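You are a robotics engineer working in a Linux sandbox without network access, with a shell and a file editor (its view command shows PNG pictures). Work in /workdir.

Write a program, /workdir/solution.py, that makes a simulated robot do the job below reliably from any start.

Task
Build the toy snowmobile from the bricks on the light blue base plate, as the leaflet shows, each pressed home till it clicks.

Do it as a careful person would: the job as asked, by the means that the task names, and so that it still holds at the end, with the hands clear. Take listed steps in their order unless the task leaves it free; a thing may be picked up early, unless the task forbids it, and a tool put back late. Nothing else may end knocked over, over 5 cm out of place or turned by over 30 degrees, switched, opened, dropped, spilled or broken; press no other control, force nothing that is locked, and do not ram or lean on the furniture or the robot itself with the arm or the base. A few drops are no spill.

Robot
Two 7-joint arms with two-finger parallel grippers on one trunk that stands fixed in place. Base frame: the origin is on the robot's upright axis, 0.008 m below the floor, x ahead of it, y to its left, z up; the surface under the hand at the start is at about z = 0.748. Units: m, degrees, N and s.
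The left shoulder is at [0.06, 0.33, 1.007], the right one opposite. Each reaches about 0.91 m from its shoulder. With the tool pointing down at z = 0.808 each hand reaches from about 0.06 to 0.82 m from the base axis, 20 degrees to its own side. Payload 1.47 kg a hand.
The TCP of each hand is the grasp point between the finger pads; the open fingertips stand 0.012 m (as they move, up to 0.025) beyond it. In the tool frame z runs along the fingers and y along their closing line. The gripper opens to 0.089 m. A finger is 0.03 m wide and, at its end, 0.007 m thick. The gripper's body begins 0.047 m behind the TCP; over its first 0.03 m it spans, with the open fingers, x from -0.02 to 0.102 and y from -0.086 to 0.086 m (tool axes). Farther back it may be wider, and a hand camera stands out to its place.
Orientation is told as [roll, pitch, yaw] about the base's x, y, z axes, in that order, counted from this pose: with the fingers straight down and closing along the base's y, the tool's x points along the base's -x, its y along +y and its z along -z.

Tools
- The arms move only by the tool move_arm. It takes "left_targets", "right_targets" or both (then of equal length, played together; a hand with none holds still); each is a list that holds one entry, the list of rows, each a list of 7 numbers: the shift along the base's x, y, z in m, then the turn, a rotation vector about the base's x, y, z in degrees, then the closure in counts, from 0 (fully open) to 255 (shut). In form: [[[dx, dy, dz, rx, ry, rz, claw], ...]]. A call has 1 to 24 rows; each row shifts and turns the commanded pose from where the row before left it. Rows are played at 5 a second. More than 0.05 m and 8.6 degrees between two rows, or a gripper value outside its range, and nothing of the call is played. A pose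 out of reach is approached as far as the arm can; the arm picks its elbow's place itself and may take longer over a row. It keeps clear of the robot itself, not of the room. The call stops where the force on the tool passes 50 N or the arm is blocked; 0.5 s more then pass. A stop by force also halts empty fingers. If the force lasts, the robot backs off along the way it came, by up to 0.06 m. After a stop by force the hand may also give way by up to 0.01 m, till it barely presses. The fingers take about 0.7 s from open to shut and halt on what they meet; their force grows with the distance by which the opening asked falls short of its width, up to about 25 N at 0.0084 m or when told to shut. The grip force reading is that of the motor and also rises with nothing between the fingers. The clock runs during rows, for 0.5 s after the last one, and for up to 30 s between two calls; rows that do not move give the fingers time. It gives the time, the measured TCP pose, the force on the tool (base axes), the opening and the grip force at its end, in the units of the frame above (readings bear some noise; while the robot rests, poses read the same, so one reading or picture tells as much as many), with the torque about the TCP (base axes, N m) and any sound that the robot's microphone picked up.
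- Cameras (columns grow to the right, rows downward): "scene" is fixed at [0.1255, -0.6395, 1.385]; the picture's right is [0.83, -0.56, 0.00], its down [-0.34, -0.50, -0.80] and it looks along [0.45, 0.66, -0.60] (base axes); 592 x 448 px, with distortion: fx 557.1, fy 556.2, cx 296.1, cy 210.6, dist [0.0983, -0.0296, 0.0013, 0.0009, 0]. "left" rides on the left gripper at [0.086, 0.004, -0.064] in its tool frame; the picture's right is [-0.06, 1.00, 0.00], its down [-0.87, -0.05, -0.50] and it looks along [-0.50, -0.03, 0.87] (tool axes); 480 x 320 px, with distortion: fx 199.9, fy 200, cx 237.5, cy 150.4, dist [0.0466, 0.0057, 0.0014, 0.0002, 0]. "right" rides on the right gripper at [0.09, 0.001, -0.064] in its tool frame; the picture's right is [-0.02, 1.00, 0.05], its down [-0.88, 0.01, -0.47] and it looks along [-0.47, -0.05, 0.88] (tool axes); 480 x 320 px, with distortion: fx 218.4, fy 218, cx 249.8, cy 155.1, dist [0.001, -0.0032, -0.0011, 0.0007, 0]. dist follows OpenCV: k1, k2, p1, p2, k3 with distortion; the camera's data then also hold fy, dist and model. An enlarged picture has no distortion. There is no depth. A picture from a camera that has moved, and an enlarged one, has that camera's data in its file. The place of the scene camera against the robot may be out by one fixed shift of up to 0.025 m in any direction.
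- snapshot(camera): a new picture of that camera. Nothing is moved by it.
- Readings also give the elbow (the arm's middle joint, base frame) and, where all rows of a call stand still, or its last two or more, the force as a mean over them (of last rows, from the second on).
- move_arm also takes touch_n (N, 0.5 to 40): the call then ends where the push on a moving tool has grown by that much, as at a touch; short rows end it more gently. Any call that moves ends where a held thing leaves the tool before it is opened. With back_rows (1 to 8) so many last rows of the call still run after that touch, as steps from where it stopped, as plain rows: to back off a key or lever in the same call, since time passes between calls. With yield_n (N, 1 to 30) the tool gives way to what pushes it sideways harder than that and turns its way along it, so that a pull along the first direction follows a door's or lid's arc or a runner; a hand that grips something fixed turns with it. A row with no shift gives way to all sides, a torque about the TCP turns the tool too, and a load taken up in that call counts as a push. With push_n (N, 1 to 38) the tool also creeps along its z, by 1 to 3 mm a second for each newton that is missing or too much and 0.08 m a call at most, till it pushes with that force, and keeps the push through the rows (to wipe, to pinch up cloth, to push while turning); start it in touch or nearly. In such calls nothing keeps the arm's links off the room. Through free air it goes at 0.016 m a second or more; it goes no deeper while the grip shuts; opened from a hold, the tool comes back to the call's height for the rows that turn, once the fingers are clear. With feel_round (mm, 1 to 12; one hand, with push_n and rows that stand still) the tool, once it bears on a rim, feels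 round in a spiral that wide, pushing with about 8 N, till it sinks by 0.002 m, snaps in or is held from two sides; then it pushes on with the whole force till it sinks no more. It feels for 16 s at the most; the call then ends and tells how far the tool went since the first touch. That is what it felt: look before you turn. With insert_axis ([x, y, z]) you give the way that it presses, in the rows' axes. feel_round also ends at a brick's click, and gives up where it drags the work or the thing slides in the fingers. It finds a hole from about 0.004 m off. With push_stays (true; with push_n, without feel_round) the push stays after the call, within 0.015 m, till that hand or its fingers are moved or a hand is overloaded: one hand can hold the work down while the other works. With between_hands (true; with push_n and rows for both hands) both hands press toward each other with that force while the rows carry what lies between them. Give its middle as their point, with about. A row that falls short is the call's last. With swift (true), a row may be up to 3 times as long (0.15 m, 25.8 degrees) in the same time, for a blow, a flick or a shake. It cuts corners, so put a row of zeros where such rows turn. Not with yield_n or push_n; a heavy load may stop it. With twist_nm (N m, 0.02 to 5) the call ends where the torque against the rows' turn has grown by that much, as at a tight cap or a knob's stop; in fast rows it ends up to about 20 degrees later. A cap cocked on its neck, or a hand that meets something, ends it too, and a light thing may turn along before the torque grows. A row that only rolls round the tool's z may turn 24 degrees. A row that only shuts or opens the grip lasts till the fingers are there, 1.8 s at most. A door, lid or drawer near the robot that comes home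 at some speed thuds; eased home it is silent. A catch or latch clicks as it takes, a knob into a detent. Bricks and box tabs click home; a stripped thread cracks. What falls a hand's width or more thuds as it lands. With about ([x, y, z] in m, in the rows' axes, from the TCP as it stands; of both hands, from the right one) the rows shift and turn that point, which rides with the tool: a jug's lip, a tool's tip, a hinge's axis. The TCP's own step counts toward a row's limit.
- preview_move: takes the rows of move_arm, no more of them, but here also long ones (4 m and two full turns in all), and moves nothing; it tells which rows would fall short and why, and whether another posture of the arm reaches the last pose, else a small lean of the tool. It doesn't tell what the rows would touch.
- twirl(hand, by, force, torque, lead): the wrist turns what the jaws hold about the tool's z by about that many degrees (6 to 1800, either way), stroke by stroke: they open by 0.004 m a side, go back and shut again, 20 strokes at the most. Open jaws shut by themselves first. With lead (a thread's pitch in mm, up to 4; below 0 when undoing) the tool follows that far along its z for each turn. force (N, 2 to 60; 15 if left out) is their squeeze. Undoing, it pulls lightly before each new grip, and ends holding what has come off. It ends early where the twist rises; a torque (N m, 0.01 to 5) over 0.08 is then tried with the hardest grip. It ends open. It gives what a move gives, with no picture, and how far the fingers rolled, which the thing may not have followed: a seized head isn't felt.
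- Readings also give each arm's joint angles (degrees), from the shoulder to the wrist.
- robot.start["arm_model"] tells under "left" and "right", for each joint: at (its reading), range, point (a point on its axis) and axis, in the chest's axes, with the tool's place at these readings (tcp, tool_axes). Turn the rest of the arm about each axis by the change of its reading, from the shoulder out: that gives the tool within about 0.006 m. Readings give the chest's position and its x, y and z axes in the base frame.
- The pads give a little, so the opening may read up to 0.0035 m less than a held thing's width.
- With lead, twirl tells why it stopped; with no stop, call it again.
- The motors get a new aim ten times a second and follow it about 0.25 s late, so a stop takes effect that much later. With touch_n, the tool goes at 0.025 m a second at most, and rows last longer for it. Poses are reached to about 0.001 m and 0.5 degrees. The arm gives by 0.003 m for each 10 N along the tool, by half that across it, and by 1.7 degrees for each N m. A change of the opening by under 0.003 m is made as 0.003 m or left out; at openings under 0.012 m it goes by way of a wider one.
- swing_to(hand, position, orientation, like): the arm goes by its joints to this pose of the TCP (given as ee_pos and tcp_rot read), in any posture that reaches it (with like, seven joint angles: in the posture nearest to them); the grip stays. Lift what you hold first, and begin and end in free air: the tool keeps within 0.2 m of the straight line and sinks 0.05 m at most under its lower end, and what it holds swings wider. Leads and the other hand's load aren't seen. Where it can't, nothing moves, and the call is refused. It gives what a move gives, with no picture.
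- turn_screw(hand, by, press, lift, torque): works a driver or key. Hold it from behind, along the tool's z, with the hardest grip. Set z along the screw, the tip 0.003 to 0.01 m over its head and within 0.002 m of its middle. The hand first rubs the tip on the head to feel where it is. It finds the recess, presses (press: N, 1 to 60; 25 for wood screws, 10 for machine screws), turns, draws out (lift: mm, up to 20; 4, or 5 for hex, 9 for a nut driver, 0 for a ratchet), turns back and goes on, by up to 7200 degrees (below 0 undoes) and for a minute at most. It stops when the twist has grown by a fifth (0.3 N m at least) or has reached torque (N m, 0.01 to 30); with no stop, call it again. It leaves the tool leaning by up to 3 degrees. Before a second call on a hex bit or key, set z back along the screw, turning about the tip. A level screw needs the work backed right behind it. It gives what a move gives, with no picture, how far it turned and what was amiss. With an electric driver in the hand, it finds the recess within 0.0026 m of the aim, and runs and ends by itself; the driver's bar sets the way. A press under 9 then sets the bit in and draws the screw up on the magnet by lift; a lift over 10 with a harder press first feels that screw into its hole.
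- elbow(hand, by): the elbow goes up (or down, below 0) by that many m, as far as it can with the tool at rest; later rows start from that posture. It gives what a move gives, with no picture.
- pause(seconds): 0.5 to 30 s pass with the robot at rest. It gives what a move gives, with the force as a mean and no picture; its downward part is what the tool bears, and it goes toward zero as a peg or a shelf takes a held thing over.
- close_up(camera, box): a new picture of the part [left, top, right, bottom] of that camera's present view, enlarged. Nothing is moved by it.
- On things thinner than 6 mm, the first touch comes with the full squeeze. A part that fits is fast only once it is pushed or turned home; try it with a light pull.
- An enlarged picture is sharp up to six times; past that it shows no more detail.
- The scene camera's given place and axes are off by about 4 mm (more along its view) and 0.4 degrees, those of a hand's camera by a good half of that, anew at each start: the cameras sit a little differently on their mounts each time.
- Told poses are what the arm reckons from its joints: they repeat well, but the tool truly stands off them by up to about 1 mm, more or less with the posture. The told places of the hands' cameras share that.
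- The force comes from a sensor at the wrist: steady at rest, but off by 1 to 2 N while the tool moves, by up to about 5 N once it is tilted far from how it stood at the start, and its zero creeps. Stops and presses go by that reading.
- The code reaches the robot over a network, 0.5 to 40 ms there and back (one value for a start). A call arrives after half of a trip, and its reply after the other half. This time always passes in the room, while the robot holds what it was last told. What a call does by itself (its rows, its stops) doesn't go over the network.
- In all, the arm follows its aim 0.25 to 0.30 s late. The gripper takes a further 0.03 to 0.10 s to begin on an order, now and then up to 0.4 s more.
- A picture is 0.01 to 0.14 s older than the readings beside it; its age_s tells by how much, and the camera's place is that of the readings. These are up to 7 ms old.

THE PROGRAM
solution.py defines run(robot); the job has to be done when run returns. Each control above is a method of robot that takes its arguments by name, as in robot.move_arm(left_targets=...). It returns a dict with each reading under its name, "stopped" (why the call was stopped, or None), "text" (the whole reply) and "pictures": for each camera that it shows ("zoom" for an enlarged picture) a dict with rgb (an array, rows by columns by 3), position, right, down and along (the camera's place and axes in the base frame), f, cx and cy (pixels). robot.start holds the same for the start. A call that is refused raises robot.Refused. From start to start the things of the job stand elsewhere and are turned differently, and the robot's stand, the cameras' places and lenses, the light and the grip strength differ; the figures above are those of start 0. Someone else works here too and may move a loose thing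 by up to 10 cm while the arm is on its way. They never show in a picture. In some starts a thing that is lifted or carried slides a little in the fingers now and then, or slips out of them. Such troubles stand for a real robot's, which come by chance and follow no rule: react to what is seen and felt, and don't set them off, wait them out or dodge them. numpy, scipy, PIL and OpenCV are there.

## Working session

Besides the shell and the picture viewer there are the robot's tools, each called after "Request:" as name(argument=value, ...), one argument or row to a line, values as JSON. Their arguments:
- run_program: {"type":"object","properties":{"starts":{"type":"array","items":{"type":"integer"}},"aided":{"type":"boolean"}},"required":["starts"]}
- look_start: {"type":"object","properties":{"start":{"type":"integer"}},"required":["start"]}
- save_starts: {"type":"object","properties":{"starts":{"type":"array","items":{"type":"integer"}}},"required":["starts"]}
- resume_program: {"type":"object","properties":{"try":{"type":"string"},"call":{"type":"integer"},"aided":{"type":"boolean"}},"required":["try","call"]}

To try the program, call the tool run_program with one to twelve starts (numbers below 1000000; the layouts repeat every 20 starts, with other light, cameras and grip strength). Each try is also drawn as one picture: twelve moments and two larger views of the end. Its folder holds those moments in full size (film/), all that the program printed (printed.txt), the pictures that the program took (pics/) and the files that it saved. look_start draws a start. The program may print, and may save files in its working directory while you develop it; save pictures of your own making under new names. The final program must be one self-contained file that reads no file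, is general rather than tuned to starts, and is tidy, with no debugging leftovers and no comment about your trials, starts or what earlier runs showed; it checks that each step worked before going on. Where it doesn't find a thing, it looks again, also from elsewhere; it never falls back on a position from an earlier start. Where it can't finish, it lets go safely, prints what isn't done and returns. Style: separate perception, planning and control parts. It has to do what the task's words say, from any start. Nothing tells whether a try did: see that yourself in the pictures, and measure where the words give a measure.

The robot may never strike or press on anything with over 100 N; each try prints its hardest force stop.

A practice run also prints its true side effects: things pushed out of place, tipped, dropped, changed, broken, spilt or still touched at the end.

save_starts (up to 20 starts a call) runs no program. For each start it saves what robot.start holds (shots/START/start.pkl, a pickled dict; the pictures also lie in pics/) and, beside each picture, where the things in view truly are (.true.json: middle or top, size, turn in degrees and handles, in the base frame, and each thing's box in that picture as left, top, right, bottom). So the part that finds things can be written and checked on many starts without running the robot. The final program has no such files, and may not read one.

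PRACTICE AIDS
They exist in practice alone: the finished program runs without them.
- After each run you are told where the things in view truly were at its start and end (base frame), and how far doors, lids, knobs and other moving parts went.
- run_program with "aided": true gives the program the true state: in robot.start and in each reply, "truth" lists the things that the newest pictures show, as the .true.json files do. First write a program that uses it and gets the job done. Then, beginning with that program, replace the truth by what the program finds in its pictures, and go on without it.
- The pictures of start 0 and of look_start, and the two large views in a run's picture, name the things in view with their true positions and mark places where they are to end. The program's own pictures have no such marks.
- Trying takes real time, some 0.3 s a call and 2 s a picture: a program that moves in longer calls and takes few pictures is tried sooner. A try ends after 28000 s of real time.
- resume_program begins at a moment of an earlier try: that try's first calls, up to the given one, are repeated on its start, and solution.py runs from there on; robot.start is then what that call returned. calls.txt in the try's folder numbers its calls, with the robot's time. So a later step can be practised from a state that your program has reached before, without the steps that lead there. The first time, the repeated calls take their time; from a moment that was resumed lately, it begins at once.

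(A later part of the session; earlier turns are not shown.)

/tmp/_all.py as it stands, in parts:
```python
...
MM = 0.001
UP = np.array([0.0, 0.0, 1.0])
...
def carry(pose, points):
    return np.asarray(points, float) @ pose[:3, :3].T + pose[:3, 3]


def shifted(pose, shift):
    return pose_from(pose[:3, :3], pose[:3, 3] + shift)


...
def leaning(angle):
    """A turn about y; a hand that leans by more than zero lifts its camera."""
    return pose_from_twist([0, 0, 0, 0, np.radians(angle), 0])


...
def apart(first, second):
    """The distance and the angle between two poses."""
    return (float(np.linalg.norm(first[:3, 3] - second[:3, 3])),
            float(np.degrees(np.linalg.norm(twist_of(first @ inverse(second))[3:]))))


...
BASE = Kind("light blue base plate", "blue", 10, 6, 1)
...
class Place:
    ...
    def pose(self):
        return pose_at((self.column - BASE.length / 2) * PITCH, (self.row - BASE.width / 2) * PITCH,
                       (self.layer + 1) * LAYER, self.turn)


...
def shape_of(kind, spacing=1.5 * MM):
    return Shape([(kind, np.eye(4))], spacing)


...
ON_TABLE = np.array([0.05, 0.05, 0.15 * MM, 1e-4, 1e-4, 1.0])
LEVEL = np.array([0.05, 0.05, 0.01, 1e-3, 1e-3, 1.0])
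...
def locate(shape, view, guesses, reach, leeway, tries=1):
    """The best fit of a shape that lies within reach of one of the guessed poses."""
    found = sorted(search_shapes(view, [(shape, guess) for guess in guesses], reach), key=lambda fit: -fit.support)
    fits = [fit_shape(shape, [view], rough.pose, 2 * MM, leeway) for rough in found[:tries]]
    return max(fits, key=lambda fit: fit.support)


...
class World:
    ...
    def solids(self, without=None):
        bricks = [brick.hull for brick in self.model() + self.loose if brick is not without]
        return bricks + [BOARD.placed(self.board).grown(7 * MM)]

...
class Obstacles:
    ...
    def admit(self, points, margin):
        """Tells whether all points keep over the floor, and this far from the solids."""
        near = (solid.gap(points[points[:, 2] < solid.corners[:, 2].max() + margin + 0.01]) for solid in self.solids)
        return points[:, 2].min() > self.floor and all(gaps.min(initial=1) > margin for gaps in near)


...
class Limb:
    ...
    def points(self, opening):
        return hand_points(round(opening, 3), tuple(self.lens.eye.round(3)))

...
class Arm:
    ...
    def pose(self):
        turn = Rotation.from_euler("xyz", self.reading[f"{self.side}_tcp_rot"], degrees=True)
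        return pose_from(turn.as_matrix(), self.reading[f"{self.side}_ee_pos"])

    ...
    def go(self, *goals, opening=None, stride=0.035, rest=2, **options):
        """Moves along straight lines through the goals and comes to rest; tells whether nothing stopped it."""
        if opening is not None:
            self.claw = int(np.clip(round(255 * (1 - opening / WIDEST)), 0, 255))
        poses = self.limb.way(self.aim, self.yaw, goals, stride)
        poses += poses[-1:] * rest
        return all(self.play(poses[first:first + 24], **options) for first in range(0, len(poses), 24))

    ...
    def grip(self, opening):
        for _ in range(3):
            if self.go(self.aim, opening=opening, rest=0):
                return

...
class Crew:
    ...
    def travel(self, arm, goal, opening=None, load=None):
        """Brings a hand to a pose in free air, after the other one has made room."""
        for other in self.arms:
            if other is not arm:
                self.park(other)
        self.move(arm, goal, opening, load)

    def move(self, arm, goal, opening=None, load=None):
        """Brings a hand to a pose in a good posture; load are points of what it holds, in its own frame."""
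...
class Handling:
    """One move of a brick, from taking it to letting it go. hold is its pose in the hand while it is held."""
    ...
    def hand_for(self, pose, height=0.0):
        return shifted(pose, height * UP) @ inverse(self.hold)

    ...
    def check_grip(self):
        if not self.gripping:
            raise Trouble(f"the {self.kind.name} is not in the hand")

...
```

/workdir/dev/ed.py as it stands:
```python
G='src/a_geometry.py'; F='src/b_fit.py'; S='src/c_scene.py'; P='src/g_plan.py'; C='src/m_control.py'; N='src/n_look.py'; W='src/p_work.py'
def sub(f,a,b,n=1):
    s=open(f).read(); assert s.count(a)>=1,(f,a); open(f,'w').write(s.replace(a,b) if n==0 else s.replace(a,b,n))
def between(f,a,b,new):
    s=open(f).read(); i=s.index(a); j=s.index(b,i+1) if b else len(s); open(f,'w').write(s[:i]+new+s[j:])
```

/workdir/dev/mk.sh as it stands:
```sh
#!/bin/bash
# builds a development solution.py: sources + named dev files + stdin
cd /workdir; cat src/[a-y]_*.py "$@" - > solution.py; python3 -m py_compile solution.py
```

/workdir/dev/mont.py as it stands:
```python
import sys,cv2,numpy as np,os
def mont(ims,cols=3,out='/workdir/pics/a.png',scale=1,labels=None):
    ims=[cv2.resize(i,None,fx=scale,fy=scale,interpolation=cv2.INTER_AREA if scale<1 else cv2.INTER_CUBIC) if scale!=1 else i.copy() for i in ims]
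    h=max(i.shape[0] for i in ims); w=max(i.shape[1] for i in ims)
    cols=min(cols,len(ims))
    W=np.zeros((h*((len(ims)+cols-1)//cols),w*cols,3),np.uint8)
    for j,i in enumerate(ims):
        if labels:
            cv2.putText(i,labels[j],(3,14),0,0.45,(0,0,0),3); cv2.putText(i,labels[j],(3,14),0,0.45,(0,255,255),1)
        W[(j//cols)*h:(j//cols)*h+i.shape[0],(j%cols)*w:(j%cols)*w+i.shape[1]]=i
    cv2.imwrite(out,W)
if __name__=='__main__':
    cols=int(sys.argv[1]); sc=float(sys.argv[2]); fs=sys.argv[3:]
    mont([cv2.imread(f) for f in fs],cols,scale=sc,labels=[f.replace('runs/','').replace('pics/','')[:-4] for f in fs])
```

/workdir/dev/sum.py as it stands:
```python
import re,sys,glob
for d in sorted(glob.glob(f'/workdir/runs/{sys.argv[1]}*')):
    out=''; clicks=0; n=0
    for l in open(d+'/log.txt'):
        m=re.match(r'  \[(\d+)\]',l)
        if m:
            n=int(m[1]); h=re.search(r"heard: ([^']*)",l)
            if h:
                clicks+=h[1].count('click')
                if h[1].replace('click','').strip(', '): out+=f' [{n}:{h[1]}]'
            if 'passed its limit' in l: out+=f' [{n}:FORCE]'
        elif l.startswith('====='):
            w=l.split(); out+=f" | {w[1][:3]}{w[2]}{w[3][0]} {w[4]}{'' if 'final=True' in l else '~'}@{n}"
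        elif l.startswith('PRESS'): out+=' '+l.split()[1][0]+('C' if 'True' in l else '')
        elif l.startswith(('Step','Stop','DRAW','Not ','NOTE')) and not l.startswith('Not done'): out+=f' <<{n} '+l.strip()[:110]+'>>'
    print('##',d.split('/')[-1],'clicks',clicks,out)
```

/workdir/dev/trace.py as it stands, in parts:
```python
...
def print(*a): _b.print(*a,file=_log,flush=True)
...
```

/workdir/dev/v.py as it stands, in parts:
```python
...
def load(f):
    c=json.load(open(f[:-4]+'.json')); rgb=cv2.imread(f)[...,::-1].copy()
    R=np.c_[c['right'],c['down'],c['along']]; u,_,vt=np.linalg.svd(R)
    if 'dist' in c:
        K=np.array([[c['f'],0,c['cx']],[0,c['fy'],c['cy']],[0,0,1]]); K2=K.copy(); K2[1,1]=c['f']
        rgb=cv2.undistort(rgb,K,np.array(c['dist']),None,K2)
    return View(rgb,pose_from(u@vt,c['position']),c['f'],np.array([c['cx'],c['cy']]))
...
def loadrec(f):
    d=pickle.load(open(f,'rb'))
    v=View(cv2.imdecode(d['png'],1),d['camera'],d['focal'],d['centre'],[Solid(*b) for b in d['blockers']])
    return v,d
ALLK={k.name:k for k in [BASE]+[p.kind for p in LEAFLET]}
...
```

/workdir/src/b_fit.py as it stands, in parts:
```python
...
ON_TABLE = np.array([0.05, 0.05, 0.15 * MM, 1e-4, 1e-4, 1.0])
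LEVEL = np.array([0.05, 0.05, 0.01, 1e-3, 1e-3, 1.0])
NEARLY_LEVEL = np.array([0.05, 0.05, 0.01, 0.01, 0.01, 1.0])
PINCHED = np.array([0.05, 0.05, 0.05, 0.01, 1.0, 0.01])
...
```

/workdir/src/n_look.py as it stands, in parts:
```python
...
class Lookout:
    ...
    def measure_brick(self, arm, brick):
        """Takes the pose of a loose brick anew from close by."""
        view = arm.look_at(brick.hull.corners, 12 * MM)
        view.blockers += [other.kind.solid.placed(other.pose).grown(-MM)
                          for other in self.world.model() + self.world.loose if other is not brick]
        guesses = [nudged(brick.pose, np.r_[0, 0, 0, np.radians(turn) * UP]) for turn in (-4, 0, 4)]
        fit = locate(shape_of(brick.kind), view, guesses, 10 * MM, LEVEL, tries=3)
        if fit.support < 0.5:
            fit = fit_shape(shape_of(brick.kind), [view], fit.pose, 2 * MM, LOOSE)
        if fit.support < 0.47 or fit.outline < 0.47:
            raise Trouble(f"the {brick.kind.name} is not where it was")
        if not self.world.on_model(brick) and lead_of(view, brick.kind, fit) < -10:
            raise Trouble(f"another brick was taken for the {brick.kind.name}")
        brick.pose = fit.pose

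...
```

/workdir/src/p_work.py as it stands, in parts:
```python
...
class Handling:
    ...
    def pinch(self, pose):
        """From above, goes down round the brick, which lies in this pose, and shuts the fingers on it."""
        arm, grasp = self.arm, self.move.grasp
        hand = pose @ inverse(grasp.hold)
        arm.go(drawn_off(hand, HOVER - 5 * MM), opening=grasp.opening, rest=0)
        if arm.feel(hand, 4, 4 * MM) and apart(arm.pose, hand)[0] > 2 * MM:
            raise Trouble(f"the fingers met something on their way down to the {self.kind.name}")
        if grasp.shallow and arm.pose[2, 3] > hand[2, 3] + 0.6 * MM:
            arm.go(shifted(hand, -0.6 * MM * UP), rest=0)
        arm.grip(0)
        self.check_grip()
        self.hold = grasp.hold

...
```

```bash
cd /workdir && cat > /tmp/t.py <<'E'
exec(open('/workdir/dev/v.py').read())
import collections
res=[]
for run in sorted(glob.glob('runs/03[01]_*'))+sorted(glob.glob('runs/029_*')):
    for f in sorted(glob.glob(run+'/loc*.pkl')):
        d=pickle.load(open(f,'rb'))
        if len(d['parts'])!=1 or d['parts'][0][0]==BASE.name or abs(d['reach']-0.010)>1e-6 or not np.allclose(d['leeway'],LEVEL): continue
        v,d=loadrec(f); k=ALLK[d['parts'][0][0]]; sh=shape_of(k)
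        a=locate(sh,v,d['guesses'],d['reach'],LEVEL,tries=3); b=locate(sh,v,d['guesses'],d['reach'],ON_TABLE,tries=3)
        z0=d['guesses'][1][2,3]
        res.append((f[5:],k.name,(a.pose[2,3]-z0)*1000,(b.pose[2,3]-z0)*1000,a.support,b.support,a.outline,b.outline))
dz=np.array([r[2] for r in res]); print(len(res),np.percentile(dz,[0,2,10,50,90,98,100]))
dz=np.array([r[3] for r in res]); print(np.percentile(dz,[0,2,10,50,90,98,100]))
print(np.percentile([r[4]-r[5] for r in res],[0,2,10,50,90,98,100]))
for r in sorted(res,key=lambda r:-abs(r[2]))[:8]: print(r[0],r[1],np.round(r[2:],2))
E
python3 /tmp/t.py
```

```text
159 [-4.0616 -1.7274 -1.3209 -0.1485  0.7532  3.7038  4.2819]
[-0.1453 -0.1218 -0.0696 -0.0082  0.029   0.0617  0.1058]
[-0.0133 -0.005  -0.0011  0.014   0.201   0.256   0.2958]
030_start36/loc267.pkl black 1x4 plate [4.28 0.01 0.7  0.45 0.88 0.52]
031_start36/loc041.pkl black 1x4 plate [-4.06  0.01  0.56  0.58  0.75  0.57]
030_start36/loc193.pkl black 1x4 plate [3.85 0.01 0.7  0.47 0.88 0.51]
030_start36/loc176.pkl black 1x4 plate [3.8  0.   0.69 0.46 0.86 0.49]
030_start36/loc120.pkl black 1x4 plate [3.71 0.01 0.71 0.49 0.89 0.54]
030_start36/loc103.pkl black 1x4 plate [3.67 0.01 0.7  0.45 0.87 0.48]
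030_start36/loc249.pkl black 1x4 plate [3.65 0.   0.67 0.44 0.82 0.47]
030_start36/loc483.pkl black 1x4 plate [3.61 0.01 0.69 0.46 0.86 0.51]
```

```bash
cd /workdir && cat > /tmp/t.py <<'E'
exec(open('/workdir/dev/v.py').read())
res=[]
for run in sorted(glob.glob('runs/03[01]_*'))+sorted(glob.glob('runs/029_*')):
    if '030_start36' in run or '030_start37' in run: continue
    for f in sorted(glob.glob(run+'/loc*.pkl')):
        d=pickle.load(open(f,'rb'))
        if len(d['parts'])!=1 or d['parts'][0][0]==BASE.name or abs(d['reach']-0.010)>1e-6 or not np.allclose(d['leeway'],LEVEL): continue
        v,d=loadrec(f); k=ALLK[d['parts'][0][0]]; sh=shape_of(k)
        z0=d['guesses'][1][2,3]; out=[]
        for z in (0.01,0.002,0.001,0.0006):
            L=LEVEL.copy(); L[2]=z
            a=locate(sh,v,d['guesses'],d['reach'],L,tries=3)
            out+=[(a.pose[2,3]-z0)*1000,a.support,a.outline]
        res.append((f[5:],k.name,out))
A=np.array([r[2] for r in res])
for i in range(4): print(np.percentile(A[:,3*i],[0,2,10,50,90,98,100]),np.percentile(A[:,3*i+1]-A[:,1],[0,2,10,50,90,98,100]))
for r in sorted(res,key=lambda r:-abs(r[2][0]))[:6]: print(r[0],r[1],np.round(r[2],2))
E
python3 /tmp/t.py
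```

```text
[-4.0616 -1.7506 -1.3416 -0.22    0.2643  0.4777  1.0368] [0. 0. 0. 0. 0. 0. 0.]
[-2.107  -1.6614 -1.2823 -0.1859  0.2415  0.4695  1.0094] [-0.0073 -0.0043 -0.0024  0.      0.0024  0.0057  0.0125]
[-1.7374 -1.5574 -1.0527 -0.1632  0.2185  0.4505  0.9422] [-0.0308 -0.0094 -0.0038 -0.0001  0.0033  0.0119  0.0172]
[-1.3379 -1.1777 -0.7506 -0.1115  0.1831  0.3677  0.7654] [-0.0754 -0.0438 -0.0189 -0.0007  0.0021  0.0056  0.0171]
031_start36/loc041.pkl black 1x4 plate [-4.06  0.56  0.75  0.13  0.58  0.56  0.11  0.58  0.58  0.07  0.58  0.58]
030_start34/loc049.pkl grey 2x4 plate [-2.16  0.76  0.91 -2.11  0.76  0.91 -1.74  0.77  0.85 -1.34  0.72  0.74]
030_start34/loc123.pkl green 2x2 brick [-1.87  0.73  0.82 -1.82  0.73  0.81 -1.65  0.7   0.7  -1.11  0.66  0.65]
030_start32/loc068.pkl red 2x2 plate [-1.73  0.69  0.82 -1.59  0.7   0.82 -1.06  0.68  0.73 -0.49  0.64  0.6 ]
030_start34/loc118.pkl black 2x3 brick [-1.72  0.7   0.83 -1.69  0.7   0.83 -1.57  0.71  0.84 -0.99  0.7   0.79]
030_start34/loc074.pkl grey 2x4 brick [-1.68  0.78  0.92 -1.66  0.78  0.92 -1.55  0.78  0.91 -1.31  0.76  0.85]
```

```bash
cd /workdir && python3 - <<'E'
exec(open('dev/ed.py').read())
sub(F,"LEVEL = np.array([0.05, 0.05, 0.01, 1e-3, 1e-3, 1.0])\n","RESTING = np.array([0.05, 0.05, 1.5 * MM, 1e-3, 1e-3, 1.0])\nLEVEL = np.array([0.05, 0.05, 0.01, 1e-3, 1e-3, 1.0])\n")
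sub(N,"guesses, 10 * MM, LEVEL, tries=3)","guesses, 10 * MM, RESTING, tries=3)")
E
cat > dev/fault.py <<'E'

_rng=np.random.default_rng(); _done=set()
_co=Handling.carry_over
def _fco(self,pose,height):
    key=len(self.world.built)
    if self.move.final and key not in _done and key in FAULTS:
        _done.add(key); mode=FAULTS[key]
        if mode=='model':
            p=shifted(pose,np.r_[_rng.uniform(-0.03,0.03,2),0]); h=height+_rng.uniform(0,0.02)
        elif mode=='seat':
            p=pose; h=height
        else:
            p=self.move.brick.pose; h=_rng.uniform(0.06,0.12)
        goal=self.hand_for(p,h)
        if mode=='tumble': goal=goal@leaning(_rng.choice([-35,50,60]))
        ob=Obstacles(self.world.solids())
        while not (ob.admit(carry(goal@self.hold,self.kind.skin),0.012) and ob.admit(carry(goal,self.arm.limb.points(0.06)),0.012)): goal=shifted(goal,0.005*UP)
        try: self.crew.travel(self.arm,goal,load=carry(self.hold,self.kind.skin))
        except Trouble as t: print('NOTE fault travel',t)
        print('NOTE FAULT',mode)
        self.arm.grip(self.move.grasp.width+0.012); self.arm.go(self.arm.aim); self.arm.grip(0)
        self.check_grip()
    return _co(self,pose,height)
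Handling.carry_over=_fco
E
dev/mk.sh dev/trace.py dev/fault.py <<'E'
FAULTS={k:'tumble' for k in range(13)}
E
```

```text
(no output)
```

Request:
run_program(
  starts=[25,28],
)

```text
start 25: the program ran to its end; ended at 5749 s after 2638 calls; force stops 0; side effects: sled on the floor; picture: runs/032_start25/film.png
truly, at the start (base frame, m): light blue base plate middle [0.424, -0.075, 0.749], turned -129.0 degrees; black one-by-four building plate middle [0.446, 0.235, 0.749], turned -97.0 degrees; black one-by-four building plate middle [0.3, 0.144, 0.749], turned -80.0 degrees; grey two-by-four building plate middle [0.37, 0.132, 0.749], turned 109.0 degrees; black two-by-four brick middle [0.563, -0.371, 0.755], turned 96.0 degrees; grey two-by-four brick middle [0.614, 0.102, 0.755], turned 102.0 degrees; red two-by-six building plate middle [0.494, -0.21, 0.749], turned 84.0 degrees; red two-by-two building plate middle [0.34, -0.253, 0.749], turned 106.0 degrees; black two-by-three brick middle [0.347, 0.058, 0.755], turned -159.0 degrees; red two-by-two brick middle [0.497, -0.349, 0.755], turned 94.0 degrees; red two-by-three sloped brick middle [0.442, 0.078, 0.755], turned 73.0 degrees; white two-by-two sloped brick middle [0.7, 0.117, 0.755], turned 69.0 degrees; green two-by-two brick middle [0.504, 0.145, 0.755], turned 97.0 degrees; yellow two-by-two brick middle [0.616, -0.068, 0.755], turned -66.0 degrees; white peg tub middle [0.395, -0.614, 0.763], turned -89.0 degrees; leaflet middle [0.801, -0.163, 0.876], turned -95.0 degrees
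truly, at the end (base frame, m): light blue base plate middle [0.424, -0.079, 0.749], turned -130.0 degrees; black one-by-four building plate middle [0.474, -0.058, 0.755], turned -130.0 degrees; black one-by-four building plate middle [0.437, -0.027, 0.755], turned 50.0 degrees; grey two-by-four building plate middle [0.404, -0.103, 0.755], turned 50.0 degrees; black two-by-four brick middle [0.404, -0.103, 0.768], turned -130.0 degrees; grey two-by-four brick middle [0.445, -0.054, 0.768], turned -40.0 degrees; red two-by-six building plate middle [0.435, -0.067, 0.781], turned 50.0 degrees; red two-by-two building plate middle [0.393, -0.116, 0.781], turned 140.0 degrees; black two-by-three brick middle [0.399, -0.11, 0.793], turned 50.0 degrees; red two-by-two brick middle [0.424, -0.079, 0.793], turned -130.0 degrees; red two-by-three sloped brick middle [0.45, -0.048, 0.793], turned 50.0 degrees; white two-by-two sloped brick middle [0.7, 0.117, 0.755], turned 69.0 degrees; green two-by-two brick middle [0.735, 0.545, 0.024], turned -9.0 degrees; yellow two-by-two brick middle [0.616, -0.068, 0.755], turned -66.0 degrees; white peg tub middle [0.395, -0.614, 0.763], turned -89.0 degrees; yellow peg middle [0.567, -0.634, 0.751], turned -45.0 degrees

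start 28: the program ran to its end; ended at 1846 s after 1191 calls; force stops 0; side effects: none; picture: runs/032_start28/film.png
truly, at the start (base frame, m): light blue base plate middle [0.669, -0.198, 0.751], turned 68.0 degrees; black one-by-four building plate middle [0.541, -0.169, 0.751], turned -119.0 degrees; black one-by-four building plate middle [0.644, 0.295, 0.751], turned -60.0 degrees; grey two-by-four building plate middle [0.602, 0.177, 0.751], turned 62.0 degrees; black two-by-four brick middle [0.497, -0.001, 0.757], turned -63.0 degrees; grey two-by-four brick middle [0.419, -0.194, 0.757], turned -90.0 degrees; red two-by-six building plate middle [0.441, 0.135, 0.751], turned 93.0 degrees; red two-by-two building plate middle [0.473, -0.289, 0.751], turned 81.0 degrees; black two-by-three brick middle [0.402, -0.341, 0.757], turned 3.0 degrees; red two-by-two brick middle [0.57, 0.108, 0.757], turned 69.0 degrees; red two-by-three sloped brick middle [0.633, 0.018, 0.757], turned -89.0 degrees; white two-by-two sloped brick middle [0.511, 0.116, 0.757], turned 46.0 degrees; green two-by-two brick middle [0.808, 0.136, 0.757], turned 91.0 degrees; yellow two-by-two brick middle [0.798, 0.073, 0.757], turned -106.0 degrees
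truly, at the end (base frame, m): light blue base plate middle [0.665, -0.204, 0.751], turned 67.0 degrees; black one-by-four building plate middle [0.706, -0.169, 0.757], turned -113.0 degrees; black one-by-four building plate middle [0.662, -0.151, 0.757], turned -113.0 degrees; grey two-by-four building plate middle [0.653, -0.234, 0.757], turned 67.0 degrees; black two-by-four brick middle [0.653, -0.234, 0.77], turned -113.0 degrees; grey two-by-four brick middle [0.678, -0.175, 0.77], turned -23.0 degrees; red two-by-six building plate middle [0.672, -0.19, 0.783], turned 68.0 degrees; red two-by-two building plate middle [0.647, -0.249, 0.783], turned 67.0 degrees; black two-by-three brick middle [0.65, -0.241, 0.795], turned 67.0 degrees; red two-by-two brick middle [0.665, -0.205, 0.796], turned -22.0 degrees; red two-by-three sloped brick middle [0.681, -0.168, 0.796], turned 68.0 degrees; white two-by-two sloped brick middle [0.672, -0.19, 0.815], turned 68.0 degrees; green two-by-two brick middle [0.653, -0.234, 0.815], turned 67.0 degrees; yellow two-by-two brick middle [0.653, -0.234, 0.834], turned -113.0 degrees; white peg tub middle [0.407, -0.62, 0.765], turned -96.0 degrees
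```

```bash
cd /workdir && python3 dev/sum.py 032 | sed 's/<<[0-9]* NOTE FAULT tumble>> <<[0-9]* Step [0-9]: [^>]*not in the hand.>>/DROP/g; s/NOTE //g' | cut -c1-5200
```

```text
## 032_start25 clicks 10  | bla1x4p L@60 DROP <<120 ex#53 None 49s>> <<132 ex#56 None 19s>> <<139 ex#59 None 22s>> <<146 ex#62 None 22s>> <<158 ex#65 None 18s>> <<165 ex#68 None 20s>> | bla1x4p L@199 g tC | bla1x4p L~@240 <<240 tilt 180>70 lean 60>50 w16>> <<249 Step 2: the fingers met something on their way down to the black 1x4 plate.>> <<287 ex#118 None 45s>> <<297 ex#121 None 21s>> <<307 ex#124 None 22s>> <<314 ex#127 None 22s>> <<321 ex#130 None 20s>> <<328 ex#133 None 18s>> <<374 ex#159 None 23s>> <<384 ex#162 None 21s>> <<394 ex#165 None 19s>> <<404 ex#168 None 23s>> <<412 ex#171 None 21s>> <<420 ex#174 None 23s>> <<420 Step 2: no black 1x4 plate can be seen and taken.>> <<464 ex#196 h11 tilt157 s0.79 42s>> | bla1x4p L~@464 <<464 tilt 157>70 lean 62>50 w16>> <<475 Step 2: the left hand was stopped on its way: stopped in row 21 (left hand): the held thing left the tool; the>> <<514 ex#222 h13 tilt154 s0.49 23s>> | bla1x4p L~@514 <<514 tilt 154>70 lean 63>50 w16>> <<524 Step 2: the black 1x4 plate is not in the hand.>> <<527 lead -31 red 2x2 plate>> <<559 ex#245 h13 tilt155 s0.46 23s>> | bla1x4p L~@559 <<559 tilt 155>70 lean 63>50 w16>> <<571 Step 2: the black 1x4 plate is not in the hand.>> <<606 ex#268 None 23s>> <<616 ex#271 None 17s>> <<624 ex#274 None 21s>> <<634 ex#277 None 24s>> <<641 ex#280 None 22s>> <<648 ex#283 None 19s>> <<694 ex#309 None 17s>> <<704 ex#312 None 24s>> <<711 ex#315 None 18s>> <<718 ex#318 None 21s>> <<718 Step 2: no black 1x4 plate can be seen and taken.>> <<753 ex#340 h10 tilt127 s0.60 23s>> | bla1x4p L~@753 <<753 tilt 127>47 lean 60>20 w64>> <<764 Step 2: the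 left hand was stopped on its way: stopped in row 24 (left hand): the held thing left the tool; the>> <<766 lead -19 red 2x2 plate>> | bla1x4p L@778 DROP <<831 ex#381 h8 tilt90 s0.66 24s>> | bla1x4p L~@831 <<831 tilt 90>43 lean 32>15 w64>> | bla1x4p L@858 g tC | gre2x4p L@899 DROP | gre2x4p L~@925 <<925 tilt 180>70 lean 60>50 w32>> | gre2x4p L@957 g tC | gre2x4b L@998 DROP <<1012 lead -26 red 2x2 plate>> | gre2x4b L~@1031 <<1031 tilt 90>40 lean 0>50 w64>> | gre2x4b R@1060 gC | bla2x4b R@1090 DROP | bla2x4b R~@1116 <<1116 tilt 180>93 lean 22>65 w32>> <<1125 Step 4: the black 2x4 brick is not where it was.>> <<1126 lead -5 red 2x2 plate>> <<1155 ex#513 h24 tilt180 s0.88 26s>> | bla2x4b R~@1155 <<1155 tilt 180>93 lean 22>65 w32>> <<1171 lead -56 black 2x3 brick>> <<1204 ex#536 h33 tilt90 s0.69 27s>> | bla2x4b R~@1204 <<1204 tilt 90>13 lean 22>55 w32>> | bla2x4b R@1230 <<1235 lead 20 black 2x4 brick>> gC | red2x2p R@1255 <<1268 fault travel the right hand fell short of its goal>> <<1268 FAULT tumble>> [1269:thud] <<1273 Step 5: the red 2x2 plate is not in the hand.>> <<1306 ex#575 h7 tilt22 s0.72 9s>> | red2x2p R@1306 <<1314 Step 5: the fingers met something on their way down to the red 2x2 plate.>> <<1345 ex#596 h7 tilt22 s0.71 9s>> | red2x2p R@1345 <<1352 Step 5: the fingers met something on their way down to the red 2x2 plate.>> <<1385 ex#616 h7 tilt22 s0.74 9s>> | red2x2p R@1385 <<1393 Step 5: the fingers met something on their way down to the red 2x2 plate.>> <<1424 ex#637 h7 tilt22 s0.73 9s>> | red2x2p R@1424 <<1431 Step 5: the fingers met something on their way down to the red 2x2 plate.>> <<1463 ex#656 h7 tilt22 s0.71 9s>> | red2x2p R@1463 <<1470 Step 5: the fingers met something on their way down to the red 2x2 plate.>> <<1501 ex#674 None 8s>> <<1510 ex#677 None 6s>>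 <<1521 ex#680 None 7s>> <<1528 ex#683 None 6s>> <<1535 ex#686 None 6s>> <<1542 ex#689 None 7s>> <<1574 lead 12 red 2x2 plate>> | red2x2p R~@1574 <<1585 Step 5: the red 2x2 plate is not where it was.>> <<1620 ex#731 h7 tilt22 s0.72 9s>> | red2x2p R@1620 <<1627 Step 5: the fingers met something on their way down to the red 2x2 plate.>> <<1660 ex#751 h7 tilt22 s0.72 9s>> | red2x2p L@1660 gC | red2x6p R@1689 DROP | red2x6p R@1719 g tC | red2x3s L@1756 DROP | red2x3s L~@1782 <<1782 tilt 154>57 lean 32>65 w32>> | red2x3s L@1810 gC | red2x2b R@1836 <<1845 FAULT tumble>> [1846:thud] <<1850 Step 6: the red 2x2 brick is not in the hand.>> | red2x2b R~@1868 <<1868 tilt 90>28 lean 32>30 w32>> | red2x2b R@1897 gC | bla2x3b R@1921 DROP | bla2x3b L~@1944 <<1944 tilt 180>93 lean 22>65 w32>> | bla2x3b L~@1960 <<1960 tilt 90>25 lean 0>65 w32>> | bla2x3b R@1983 gC | gre2x2b L@2011 <<2020 FAULT tumble>> [2021:thud] [2022:thud] <<2025 Step 7: the green 2x2 brick is not in the hand.>> <<2053 ex#874 None 12s>> <<2062 ex#877 None 22s>> <<2071 ex#880 None 6s>> <<2078 ex#883 None 7s>> <<2085 ex#886 None 6s>> <<2092 ex#889 None 6s>> <<2139 ex#915 None 13s>> <<2146 ex#918 None 6s>> <<2157 ex#921 None 7s>> <<2165 ex#924 None 6s>> <<2176 ex#927 None 6s>> <<2183 ex#930 None 6s>> <<2183 Step 7: no green 2x2 brick can be seen and taken.>> <<2210 ex#941 None 20s>> <<2217 ex#944 None 6s>> <<2225 ex#947 None 6s>> <<2240 ex#950 None 6s>> <<2247 ex#953 None 7s>> <<2254 ex#956 None 6s>> <<2297 ex#978 None 13s>> <<2304 ex#981 None 6s>> <<2314 ex#984 None 6s>> <<2326 ex#987 None 6s>> <<2333 ex#990 None 6s>> <<2333 Step 7: no green 2x2 brick can be seen and taken.>> <<2362 ex#1001 None 18s>> <<2369 ex#1004 None 6s>> <<2379 ex#1007 None 20s>> <<2390 ex#1010 None 7s>> <<2401 ex#1013 None 7s
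## 032_start28 clicks 13  | bla1x4p R@70 DROP | bla1x4p R@110 g tC | bla1x4p L~@147 | bla1x4p R@161 DROP | bla1x4p R~@227 <<227 tilt 180>70 lean 60>50 w16>> <<247 lead -131 red 2x2 plate>> | bla1x4p R@265 g tC | gre2x4p L~@347 | gre2x4p R@361 <<368 fault travel there is no free way for the right hand>> <<368 FAULT tumble>> g tC | gre2x4b R@405 <<413 FAULT tumble>> [414:thud] <<418 Step 4: the grey 2x4 brick is not in the hand.>> <<419 lead -39 red 2x2 plate>> | gre2x4b R~@435 <<435 tilt 90>23 lean 22>45 w64>> | gre2x4b R@468 gC | bla2x4b R@492 DROP <<507 lead -65 red 2x2 plate>> | bla2x4b R~@522 <<522 tilt 180>93 lean 22>65 w32>> <<543 lead -92 red 2x2 plate>> | bla2x4b R~@559 <<559 tilt 90>18 lean 12>60 w32>> | bla2x4b R@595 gC | red2x2p R@622 DROP | red2x2p R~@653 <<653 tilt 180>93 lean 22>65 w32>> <<700 ex#259 h16 tilt90 s0.72 11s>> | red2x2p R~@700 <<700 tilt 90>35 lean 45>10 w32>> <<714 lead -99 red 2x2 plate>> | red2x2p R@728 gC | red2x6p R@754 DROP | red2x6p R@782 g tC | red2x3s R@823 <<831 FAULT tumble>> [832:thud] <<836 Step 6: the red 2x3 slope is not in the hand.>> | red2x3s L~@849 | red2x3s R@866 gC | red2x2b R@897 <<906 FAULT tumble>> [907:thud] <<911 Step 6: the red 2x2 brick is not in the hand.>> | red2x2b L~@929 <<929 tilt 90>45 lean 0>45 w32>> | red2x2b R@961 gC | bla2x3b R@986 <<991 lead 12 black 2x3 brick>> <<995 fault travel there is no free way for the right hand>> <<995 FAULT tumble>> gC | gre2x2b L~@1013 | gre2x2b R@1027 DROP | gre2x2b L~@1056 | gre2x2b R@1071 gC | whi2x2s R@1097 <<1105 FAULT tumble>> [1106:thud] <<1110 Step 7: the white 2x2 slope is not in the hand.>> | whi2x2s R@1124 gC | yel2x2b L~@1151 | yel2x2b R@1165 <<1171 fault travel there is no free way for the right hand>> <<1171 FAULT tumble>> gC
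```

```bash
cd /workdir && cat dev/seg.sh; dev/seg.sh 032_start25 1306 1316 | cut -c1-260; dev/seg.sh 032_start25 2016 2024 | cut -c1-220;  dev/seg.sh 032_start25 1660 1668 | cut -c1-260
```

```text
#!/bin/bash
# seg.sh RUN first last
awk -v a=$2 -v b=$3 '/^  \[[0-9]+\]/{n=substr($1,2)+0} n>=a&&n<=b' $(ls -d /workdir/runs/${1}*|tail -1)/log.txt | grep -v "${4:-zzzz}" | sed 's/ \[[-0-9.]*,[-0-9.]*,[-0-9.]*\] d/ d/; s/  */ /g; s/; the commanded pose.*//' | cut -c1-170
 [1306] r [ 464. -176.9 991.1] d[ 0.5 -0.5 -0.1] F[0.9,-0.1,-1.6] w88.4 
NOTE ex#575 h7 tilt22 s0.72 9s
missing [] clutter [[375.0, -596.0, 153.0], [653.0, -686.0, 93.0], [565.0, -625.0, 87.0], [428.0, -670.0, 43.0], [959.0, 317.0, 74.0], [760.0, 73.0, 30.0], [753.0, 80.0, 
state 1307
===== red 2x2 plate R final=True cost 1.1 hold [ 0.09 0. -25.9 ] [-1.07 0. 90. ] from [ 474.66 -177.19 750.2 ] [ -1.07 -22.21 -4.67] to [ 392.13 -110.39 775.2 ] [ 0.01 -0
 [1308] r [ 453. -175.5 833.3] d[-0.5 -0.1 -0.6] F[1.6,0.0,-2.5] w48.5 
 [1309] r [ 451.9 -175.4 806.3] d[ 0.2 -0.2 -0.3] F[1.9,-0.1,-2.2] w48.5 
loc#578 1 [ 475.36 -178.46 748.62] [ -1.07 -22.21 -4.51] s0.77 o0.82 n203 0.0s
 lead 86 red 2x2 plate
 [1311] r [ 453.9 -176.7 800.4] d[-0.4 0. 0. ] F[1.8,-0.1,-1.9] w48.5 
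 [1312] r [ 464.2 -177.7 775.4] d[-0.2 -0.2 -0.1] F[1.4,0.4,-0.4] w48.5 {'touch_n': 4} STOP 
 [1313] r [ 464.2 -177.8 775.5] d[-0.2 -0.3 0. ] F[1.5,0.4,-1.0] w48.5 
 [1314] r [ 464.4 -177.6 810.6] d[-0. -0.1 0.1] F[2.0,0.1,-2.3] w48.5 
Step 5: the fingers met something on their way down to the red 2x2 plate.
 [1315] r [ 363.2 -251.6 1070.4] d[-0.4 -0.1 0.4] F[1.2,0.4,-1.8] w88.4 
loc#579 6 [421.31 -73.53 743.48] [-0.01 -0.01 49.72] s0.88 o0.86 n2214 0.1s
 plate [421.32 -73.52 743.47] [-0.02 -0.02 49.72] s0.88 o0.86 n2214 moved 1.9
rec#580 [ 376. -611.] 89 None 1.4s
 lead 229 red 2x6 plate
rec#581 [ 483. -208.] 57 ('red 2x6 plate', '[ 493.45 -210.23 743.2 ] [ 0. -0. 84.16] s0.78 o0.73 n530') 1.4s
 lead 48 black 2x3 brick
rec#582 [343. 58.] 36 ('black 2x3 brick', '[347.76 58.15 743.19] [ 0. -0. 22.69] s0.83 o0.87 n338') 1.3s
 lead 130 green 2x2 brick
rec#583 [498. 146.] 38 ('green 2x2 brick', '[503.31 145.58 743.2 ] [0. 0. 7.54] s0.88 o0.91 n248') 0.7s
 lead 32 red 2x3 slope
rec#584 [439. 73.] 33 ('red 2x3 slope', '[441.33 78.41 743.19] [ 0. -0. 73.08] s0.73 o0.71 n255') 0.9s
 lead 101 yellow 2x2 brick
rec#585 [614. -73.] 36 ('yellow 2x2 brick', '[616.34 -67.67 743.2 ] [-0. -0. 23.29] s0.82 o0.80 n217') 0.4s
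 lead 116 red 2x2 brick
rec#586 [ 495. -346.] 33 ('red 2x2 brick', '[ 497.61 -348.85 743.18] [ 0. 0. 94.06] s0.80 o0.83 n261') 0.7s
rec#587 [ 429. -674.] 23 None 0.3s
rec#588 [ 462. -176.] 21 None 0.3s
 [2017] l [503.6 144.4 801.1] d[-0.3 -0.7 0.1] F[-0.3,-1.4,0.1] w47.4 
 [2018] l [503.7 144.5 770.4] d[-0.2 -0.6 -0.6] F[-0.3,-1.5,0.0] w47.4 {'touch_n': 4} 
 [2019] l [503.6 144.5 771.3] d[-0.3 -0.6 0.3] F[-0.4,-1.4,0.1] w31.4 
 [2020] l [503.8 144.7 873. ] d[-0.1 -0.4 0.2] F[-0.3,-1.7,-0.1] w31.4 
NOTE FAULT tumble
 [2021] l [503.8 144.8 873. ] d[-0.1 -0.3 0.2] F[-0.3,-1.7,-0.2] w43.7 ['heard: thud']
 [2022] l [503.8 144.8 873. ] d[-0.1 -0.3 0.2] F[-0.3,-1.6,0.0] w43.7 ['heard: thud']
 [2023] l [503.8 144.8 873. ] d[-0.1 -0.3 0.2] F[-0.4,-1.7,0.0] w0.0 
 [2024] l [503.8 144.8 873. ] d[-0.1 -0.3 0.2] F[-0.1,-1.4,0.0] w40.0 
 [1660] r [ 461.9 -176.3 991.2] d[-0.2 -0.2 0. ] F[0.9,0.5,-1.4] w88.4 
NOTE ex#751 h7 tilt22 s0.72 9s
missing [] clutter [[377.0, -586.0, 136.0], [648.0, -673.0, 73.0], [564.0, -623.0, 90.0], [430.0, -670.0, 40.0], [752.0, 76.0, 36.0], [754.0, 80.0, 43.0]]
state 1661
===== red 2x2 plate L final=True cost 1.8 hold [ -0.08 0. -25.93] [ -0.96 0. -90. ] from [ 474.68 -177.27 750.38] [ -0.96 -22.37 -4.64] to [ 391.84 -110.61 774.49] [ -0.0
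 [1662] r [ 300.1 -450.3 1020. ] d[ 0.1 -0.3 0. ] F[1.5,0.5,-1.7] w88.4 
 [1663] l [ 451.8 -175.7 806.6] d[ 0.2 -0.4 -0.1] F[0.2,-1.1,0.3] w47.7 
loc#754 1 [ 475.24 -177.14 749.96] [ -0.96 -22.37 -4.59] s0.59 o0.53 n201 0.0s
 lead 49 red 2x2 plate
 [1665] l [ 454.3 -176.1 801.9] d[ 0.3 -0.7 0.2] F[-0.1,-1.4,0.4] w47.7 
 [1666] l [ 464.6 -176.6 775.7] d[-0.1 -0.3 -0. ] F[0.3,-1.7,0.8] w47.7 {'touch_n': 4} STOP 
 [1667] l [ 464.7 -176.5 775.7] d[-0.7 -0.2 2.4] F[-1.3,-0.4,3.6] w48.1 
 [1668] l [ 465.6 -176.5 774.6] d[ 0.2 -0.2 1.3] F[0.1,-1.1,2.7] w31.4 
```

```bash
cd /workdir && python3 - <<'E'
exec(open('dev/ed.py').read())
sub(W,"apart(arm.pose, hand)[0] > 2 * MM","apart(arm.pose, hand)[0] > 3 * MM")
E
dev/mk.sh dev/trace.py dev/fault.py <<'E'
FAULTS={k:'model' if k%3 else 'seat' for k in range(13)}
E
```

```text
(no output)
```

Request:
run_program(
  starts=[25,28],
)

```text
start 25: the program ran to its end; ended at 3496 s after 1497 calls; force stops 0; side effects: sled is still touched; picture: runs/033_start25/film.png
truly, at the start (base frame, m): light blue base plate middle [0.424, -0.075, 0.749], turned -129.0 degrees; black one-by-four building plate middle [0.446, 0.235, 0.749], turned -97.0 degrees; black one-by-four building plate middle [0.3, 0.144, 0.749], turned -80.0 degrees; grey two-by-four building plate middle [0.37, 0.132, 0.749], turned 109.0 degrees; black two-by-four brick middle [0.563, -0.371, 0.755], turned 96.0 degrees; grey two-by-four brick middle [0.614, 0.102, 0.755], turned 102.0 degrees; red two-by-six building plate middle [0.494, -0.21, 0.749], turned 84.0 degrees; red two-by-two building plate middle [0.34, -0.253, 0.749], turned 106.0 degrees; black two-by-three brick middle [0.347, 0.058, 0.755], turned -159.0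 degrees; red two-by-two brick middle [0.497, -0.349, 0.755], turned 94.0 degrees; red two-by-three sloped brick middle [0.442, 0.078, 0.755], turned 73.0 degrees; white two-by-two sloped brick middle [0.7, 0.117, 0.755], turned 69.0 degrees; green two-by-two brick middle [0.504, 0.145, 0.755], turned 97.0 degrees; yellow two-by-two brick middle [0.616, -0.068, 0.755], turned -66.0 degrees; white peg tub middle [0.395, -0.614, 0.763], turned -89.0 degrees; leaflet middle [0.801, -0.163, 0.876], turned -95.0 degrees
truly, at the end (base frame, m): light blue base plate middle [0.375, -0.038, 0.749], turned -129.0 degrees; black one-by-four building plate middle [0.387, 0.014, 0.755], turned -129.0 degrees; black one-by-four building plate middle [0.424, -0.016, 0.755], turned -129.0 degrees; grey two-by-four building plate middle [0.354, -0.063, 0.755], turned 51.0 degrees; black two-by-four brick middle [0.354, -0.063, 0.768], turned 51.0 degrees; grey two-by-four brick middle [0.395, -0.014, 0.768], turned 141.0 degrees; red two-by-six building plate middle [0.494, -0.21, 0.749], turned 84.0 degrees; red two-by-two building plate middle [0.092, -0.072, 0.145], turned 49.0 degrees; black two-by-three brick middle [0.347, 0.058, 0.755], turned -159.0 degrees; red two-by-two brick middle [0.497, -0.349, 0.755], turned 94.0 degrees; red two-by-three sloped brick middle [0.442, 0.078, 0.755], turned 73.0 degrees; white two-by-two sloped brick middle [0.7, 0.117, 0.755], turned 69.0 degrees; green two-by-two brick middle [0.504, 0.145, 0.755], turned 97.0 degrees; yellow two-by-two brick middle [0.616, -0.068, 0.755], turned -66.0 degrees; white peg tub middle [0.395, -0.614, 0.763], turned -89.0 degrees; yellow peg middle [0.567, -0.634, 0.751], turned -45.0 degrees

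start 28: the program ran to its end; ended at 3630 s after 1255 calls; force stops 0; side effects: none; picture: runs/033_start28/film.png
truly, at the start (base frame, m): light blue base plate middle [0.669, -0.198, 0.751], turned 68.0 degrees; black one-by-four building plate middle [0.541, -0.169, 0.751], turned -119.0 degrees; black one-by-four building plate middle [0.644, 0.295, 0.751], turned -60.0 degrees; grey two-by-four building plate middle [0.602, 0.177, 0.751], turned 62.0 degrees; black two-by-four brick middle [0.497, -0.001, 0.757], turned -63.0 degrees; grey two-by-four brick middle [0.419, -0.194, 0.757], turned -90.0 degrees; red two-by-six building plate middle [0.441, 0.135, 0.751], turned 93.0 degrees; red two-by-two building plate middle [0.473, -0.289, 0.751], turned 81.0 degrees; black two-by-three brick middle [0.402, -0.341, 0.757], turned 3.0 degrees; red two-by-two brick middle [0.57, 0.108, 0.757], turned 69.0 degrees; red two-by-three sloped brick middle [0.633, 0.018, 0.757], turned -89.0 degrees; white two-by-two sloped brick middle [0.511, 0.116, 0.757], turned 46.0 degrees; green two-by-two brick middle [0.808, 0.136, 0.757], turned 91.0 degrees; yellow two-by-two brick middle [0.798, 0.073, 0.757], turned -106.0 degrees
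truly, at the end (base frame, m): light blue base plate middle [0.655, -0.269, 0.751], turned 68.0 degrees; black one-by-four building plate middle [0.696, -0.234, 0.757], turned -112.0 degrees; black one-by-four building plate middle [0.651, -0.216, 0.757], turned -112.0 degrees; grey two-by-four building plate middle [0.643, -0.299, 0.757], turned 68.0 degrees; black two-by-four brick middle [0.643, -0.299, 0.77], turned -112.0 degrees; grey two-by-four brick middle [0.667, -0.239, 0.77], turned -22.0 degrees; red two-by-six building plate middle [0.661, -0.254, 0.783], turned 68.0 degrees; red two-by-two building plate middle [0.637, -0.313, 0.783], turned 68.0 degrees; black two-by-three brick middle [0.402, -0.341, 0.757], turned 3.0 degrees; red two-by-two brick middle [0.57, 0.108, 0.757], turned 69.0 degrees; red two-by-three sloped brick middle [0.672, -0.234, 0.8], turned 86.0 degrees; white two-by-two sloped brick middle [0.511, 0.116, 0.757], turned 46.0 degrees; green two-by-two brick middle [0.808, 0.136, 0.757], turned 91.0 degrees; yellow two-by-two brick middle [0.798, 0.073, 0.757], turned -106.0 degrees; white peg tub middle [0.407, -0.62, 0.765], turned -96.0 degrees
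```

```bash
cd /workdir && cat > dev/fs.sh <<'E'
python3 /workdir/dev/sum.py $1 | sed -E 's/<<[0-9]* NOTE FAULT [a-z]*>> (\[[^]]*\] )*<<[0-9]* Step [0-9]: [^>]*not in the hand.>>/DROP/g; s/NOTE //g; s/<<[0-9]* lead [^>]*>>//g; s/<<[0-9]* ex#([0-9]*) None [0-9]*s>>/x\1/g; s/Step [0-9]: (the )?//g' | cut -c1-${2:-3500}
E
chmod +x dev/fs.sh; dev/fs.sh 033
```

```text
## 033_start25 clicks 5  | bla1x4p L@60 DROP <<120 ex#54 h11 tilt6 s0.66 23s>> | bla1x4p R~@120 <<120 tilt 6>0 lean 0>6 w64>> | bla1x4p R@133 g tC | bla1x4p L@165 DROP x83 x86 x89 x92 x95 x98 x123 x126 x129 x132 x135 x138 <<360 no black 1x4 plate can be seen and taken.>> <<397 ex#159 h14 tilt85 s0.59 36s>> | bla1x4p R~@397 <<397 tilt 85>38 lean 32>15 w64>> | bla1x4p R@432 g tC | gre2x4p L@468 DROP <<522 ex#208 h10 tilt0 s0.83 46s>> | gre2x4p R@522 g tC | gre2x4b L@556 DROP x235 <<612 ex#238 h17 tilt12 s0.87 51s>> | gre2x4b R@612 gC | bla2x4b R@633 DROP <<677 ex#263 h25 tilt175 s0.84 25s>> | bla2x4b R~@677 <<677 tilt 175>93 lean 23>65 w32>> | bla2x4b L~@707 <<707 tilt 180>93 lean 22>65 w32>> | bla2x4b L~@743 <<743 tilt 90>18 lean 12>60 w32>> | bla2x4b L@770 gC | red2x2p R@799 DROP x332 x335 x338 x341 x344 x347 x373 x376 x379 x382 x385 x388 <<976 no red 2x2 plate can be seen and taken.>> x407 x410 x413 x416 x419 x422 x448 x451 x454 x457 x460 x463 <<1156 no red 2x2 plate can be seen and taken.>>  x481 x484 x487 x490 x493 x496 x520 x523 x526 x529 x532 x535 <<1324 no red 2x2 plate can be seen and taken.>> x553 x556 x559 x562 x565 x568 x595 x598 x601 x604 x607 x610 <<1493 no red 2x2 plate can be seen and taken.>> <<1493 Stopping: the red 2x2 plate could not be put on.>>
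## 033_start28 clicks 7  <<32 base plate is not where it was.>> | bla1x4p R@89 DROP <<138 ex#60 h-1 tilt2 s0.71 24s>> <<149 ex#63 h10 tilt1 s0.70 22s>> | bla1x4p R@149 tC | bla1x4p L~@163 | bla1x4p R@178 DROP <<229 ex#92 h11 tilt1 s0.69 23s>> | bla1x4p R@229 g tC | gre2x4p L~@262 | gre2x4p R@276 DROP  <<322 ex#122 h11 tilt0 s0.88 28s>> | gre2x4p R@322 g tC | gre2x4b R@356 DROP  <<401 ex#150 h16 tilt0 s0.85 48s>> | gre2x4b R@401 tC | bla2x4b R@418 DROP | bla2x4b R~@446 <<446 tilt 180>93 lean 22>65 w32>>  | bla2x4b R~@481 <<481 tilt 90>18 lean 12>60 w32>>  | bla2x4b R@517 gC | red2x2p R@544 DROP | red2x2p R@574 gC | red2x6p R@604 DROP <<648 ex#244 h36 tilt1 s0.85 108s>> | red2x6p R@648 tC | red2x3s R@665 DROP x263 x266 x269 x272 x275 x278 x298 x301 x304 x307 x310 x313 <<838 no red 2x3 slope can be seen and taken.>> x328 x331 x334 x337 x340 x343 x361 x364 x367 <<963 no red 2x3 slope can be seen and taken.>> x381 x384 x387 x390 x393 x396 x416 x419 x422 x425 x428 <<1109 no red 2x3 slope can be seen and taken.>> x442 x445 x448 x451 x454 x457 x475 x478 x481 x484 x487 <<1251 no red 2x3 slope can be seen and taken.>> <<1251 Stopping: the red 2x3 slope could not be put on.>>
```

```bash
cd /workdir && cat > /tmp/t.py <<'E'
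exec(open('/workdir/dev/v.py').read())
run='runs/033_start28'
for n in (263,266,269,272,275,278,298,301,304,328,331):
    v,d=loadrec(f'{run}/ex{n:03d}.pkl'); print(n,np.round(d['middle']*1000),round(d['reach']*1000),np.round(d['heights']*1000))
ims=[]
for n in (263,264,265):
    v,d=loadrec(f'{run}/ex{n:03d}.pkl'); ims.append(v.rgb[...,::-1])
print(ims[0].shape)
cv2.imwrite('/tmp/a.png',np.hstack(ims))
E
python3 /tmp/t.py; cat dev/x.py | head -40
```

```text
263 [ 694. -241.  753.] 54 [759. 781. 803.]
266 [ 675. -202.  753.] 30 [759. 781. 803.]
269 [ 685. -279.  753.] 55 [759. 781. 803.]
272 [ 717. -262.  753.] 37 [759. 781. 803.]
275 [ 640. -598.  753.] 55 [759.]
278 [ 401. -588.  753.] 55 [759.]
298 [ 739. -246.  753.] 55 [759. 781. 803.]
301 [ 457. -570.  753.] 50 [759.]
304 [ 576. -683.  753.] 55 [759.]
328 [ 667. -211.  753.] 40 [759. 781. 803.]
331 [ 691. -242.  753.] 53 [759. 781. 803.]
(320, 480, 3)
def run(robot):
    job=resumed(robot,'016_start20',210); w=job.world; place=LEAFLET[4]
    move=job.planner.next_move(place); h=Handling(job.crew,job.lookout,job.planner,move); h.take(); arm=h.arm
    in_model = inverse(w.plate) @ move.goal
    h.carry_over(move.goal, HOVER)
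    def look():
        h.hold = job.lookout.measure_hold(arm, h.kind, h.hold)
        job.lookout.measure_plate(arm, blockers=[h.kind.hull.placed(h.carried).grown(MM)])
        return w.plate @ in_model
    seat=look()
    arm.go(h.hand_for(seat,6*MM),stride=0.01); seat=look()
    for name,offs in (('y',[(0,o,0) for o in np.arange(-2,2.1,0.33)]),('x',[(o,0,0) for o in np.arange(-2,2.1,0.33)]),('yaw',[(0,0,o) for o in (-2,-1,0,1,2)])):
        for o in offs:
            s=seat@pose_at(o[0]*MM,o[1]*MM,0,o[2])
            arm.go(h.hand_for(s,6*MM),stride=2*MM,rest=0)
            arm.feel(h.hand_for(s,2*MM),1.5,0.4*MM)
            print('PROBE',name,np.round(o,2),fmt(inverse(seat)@h.carried))
            arm.go(shifted(arm.aim,2*MM*UP),rest=0)
        s2=look(); print('PROBE seat moved',fmt(inverse(seat)@s2)); seat=s2
```

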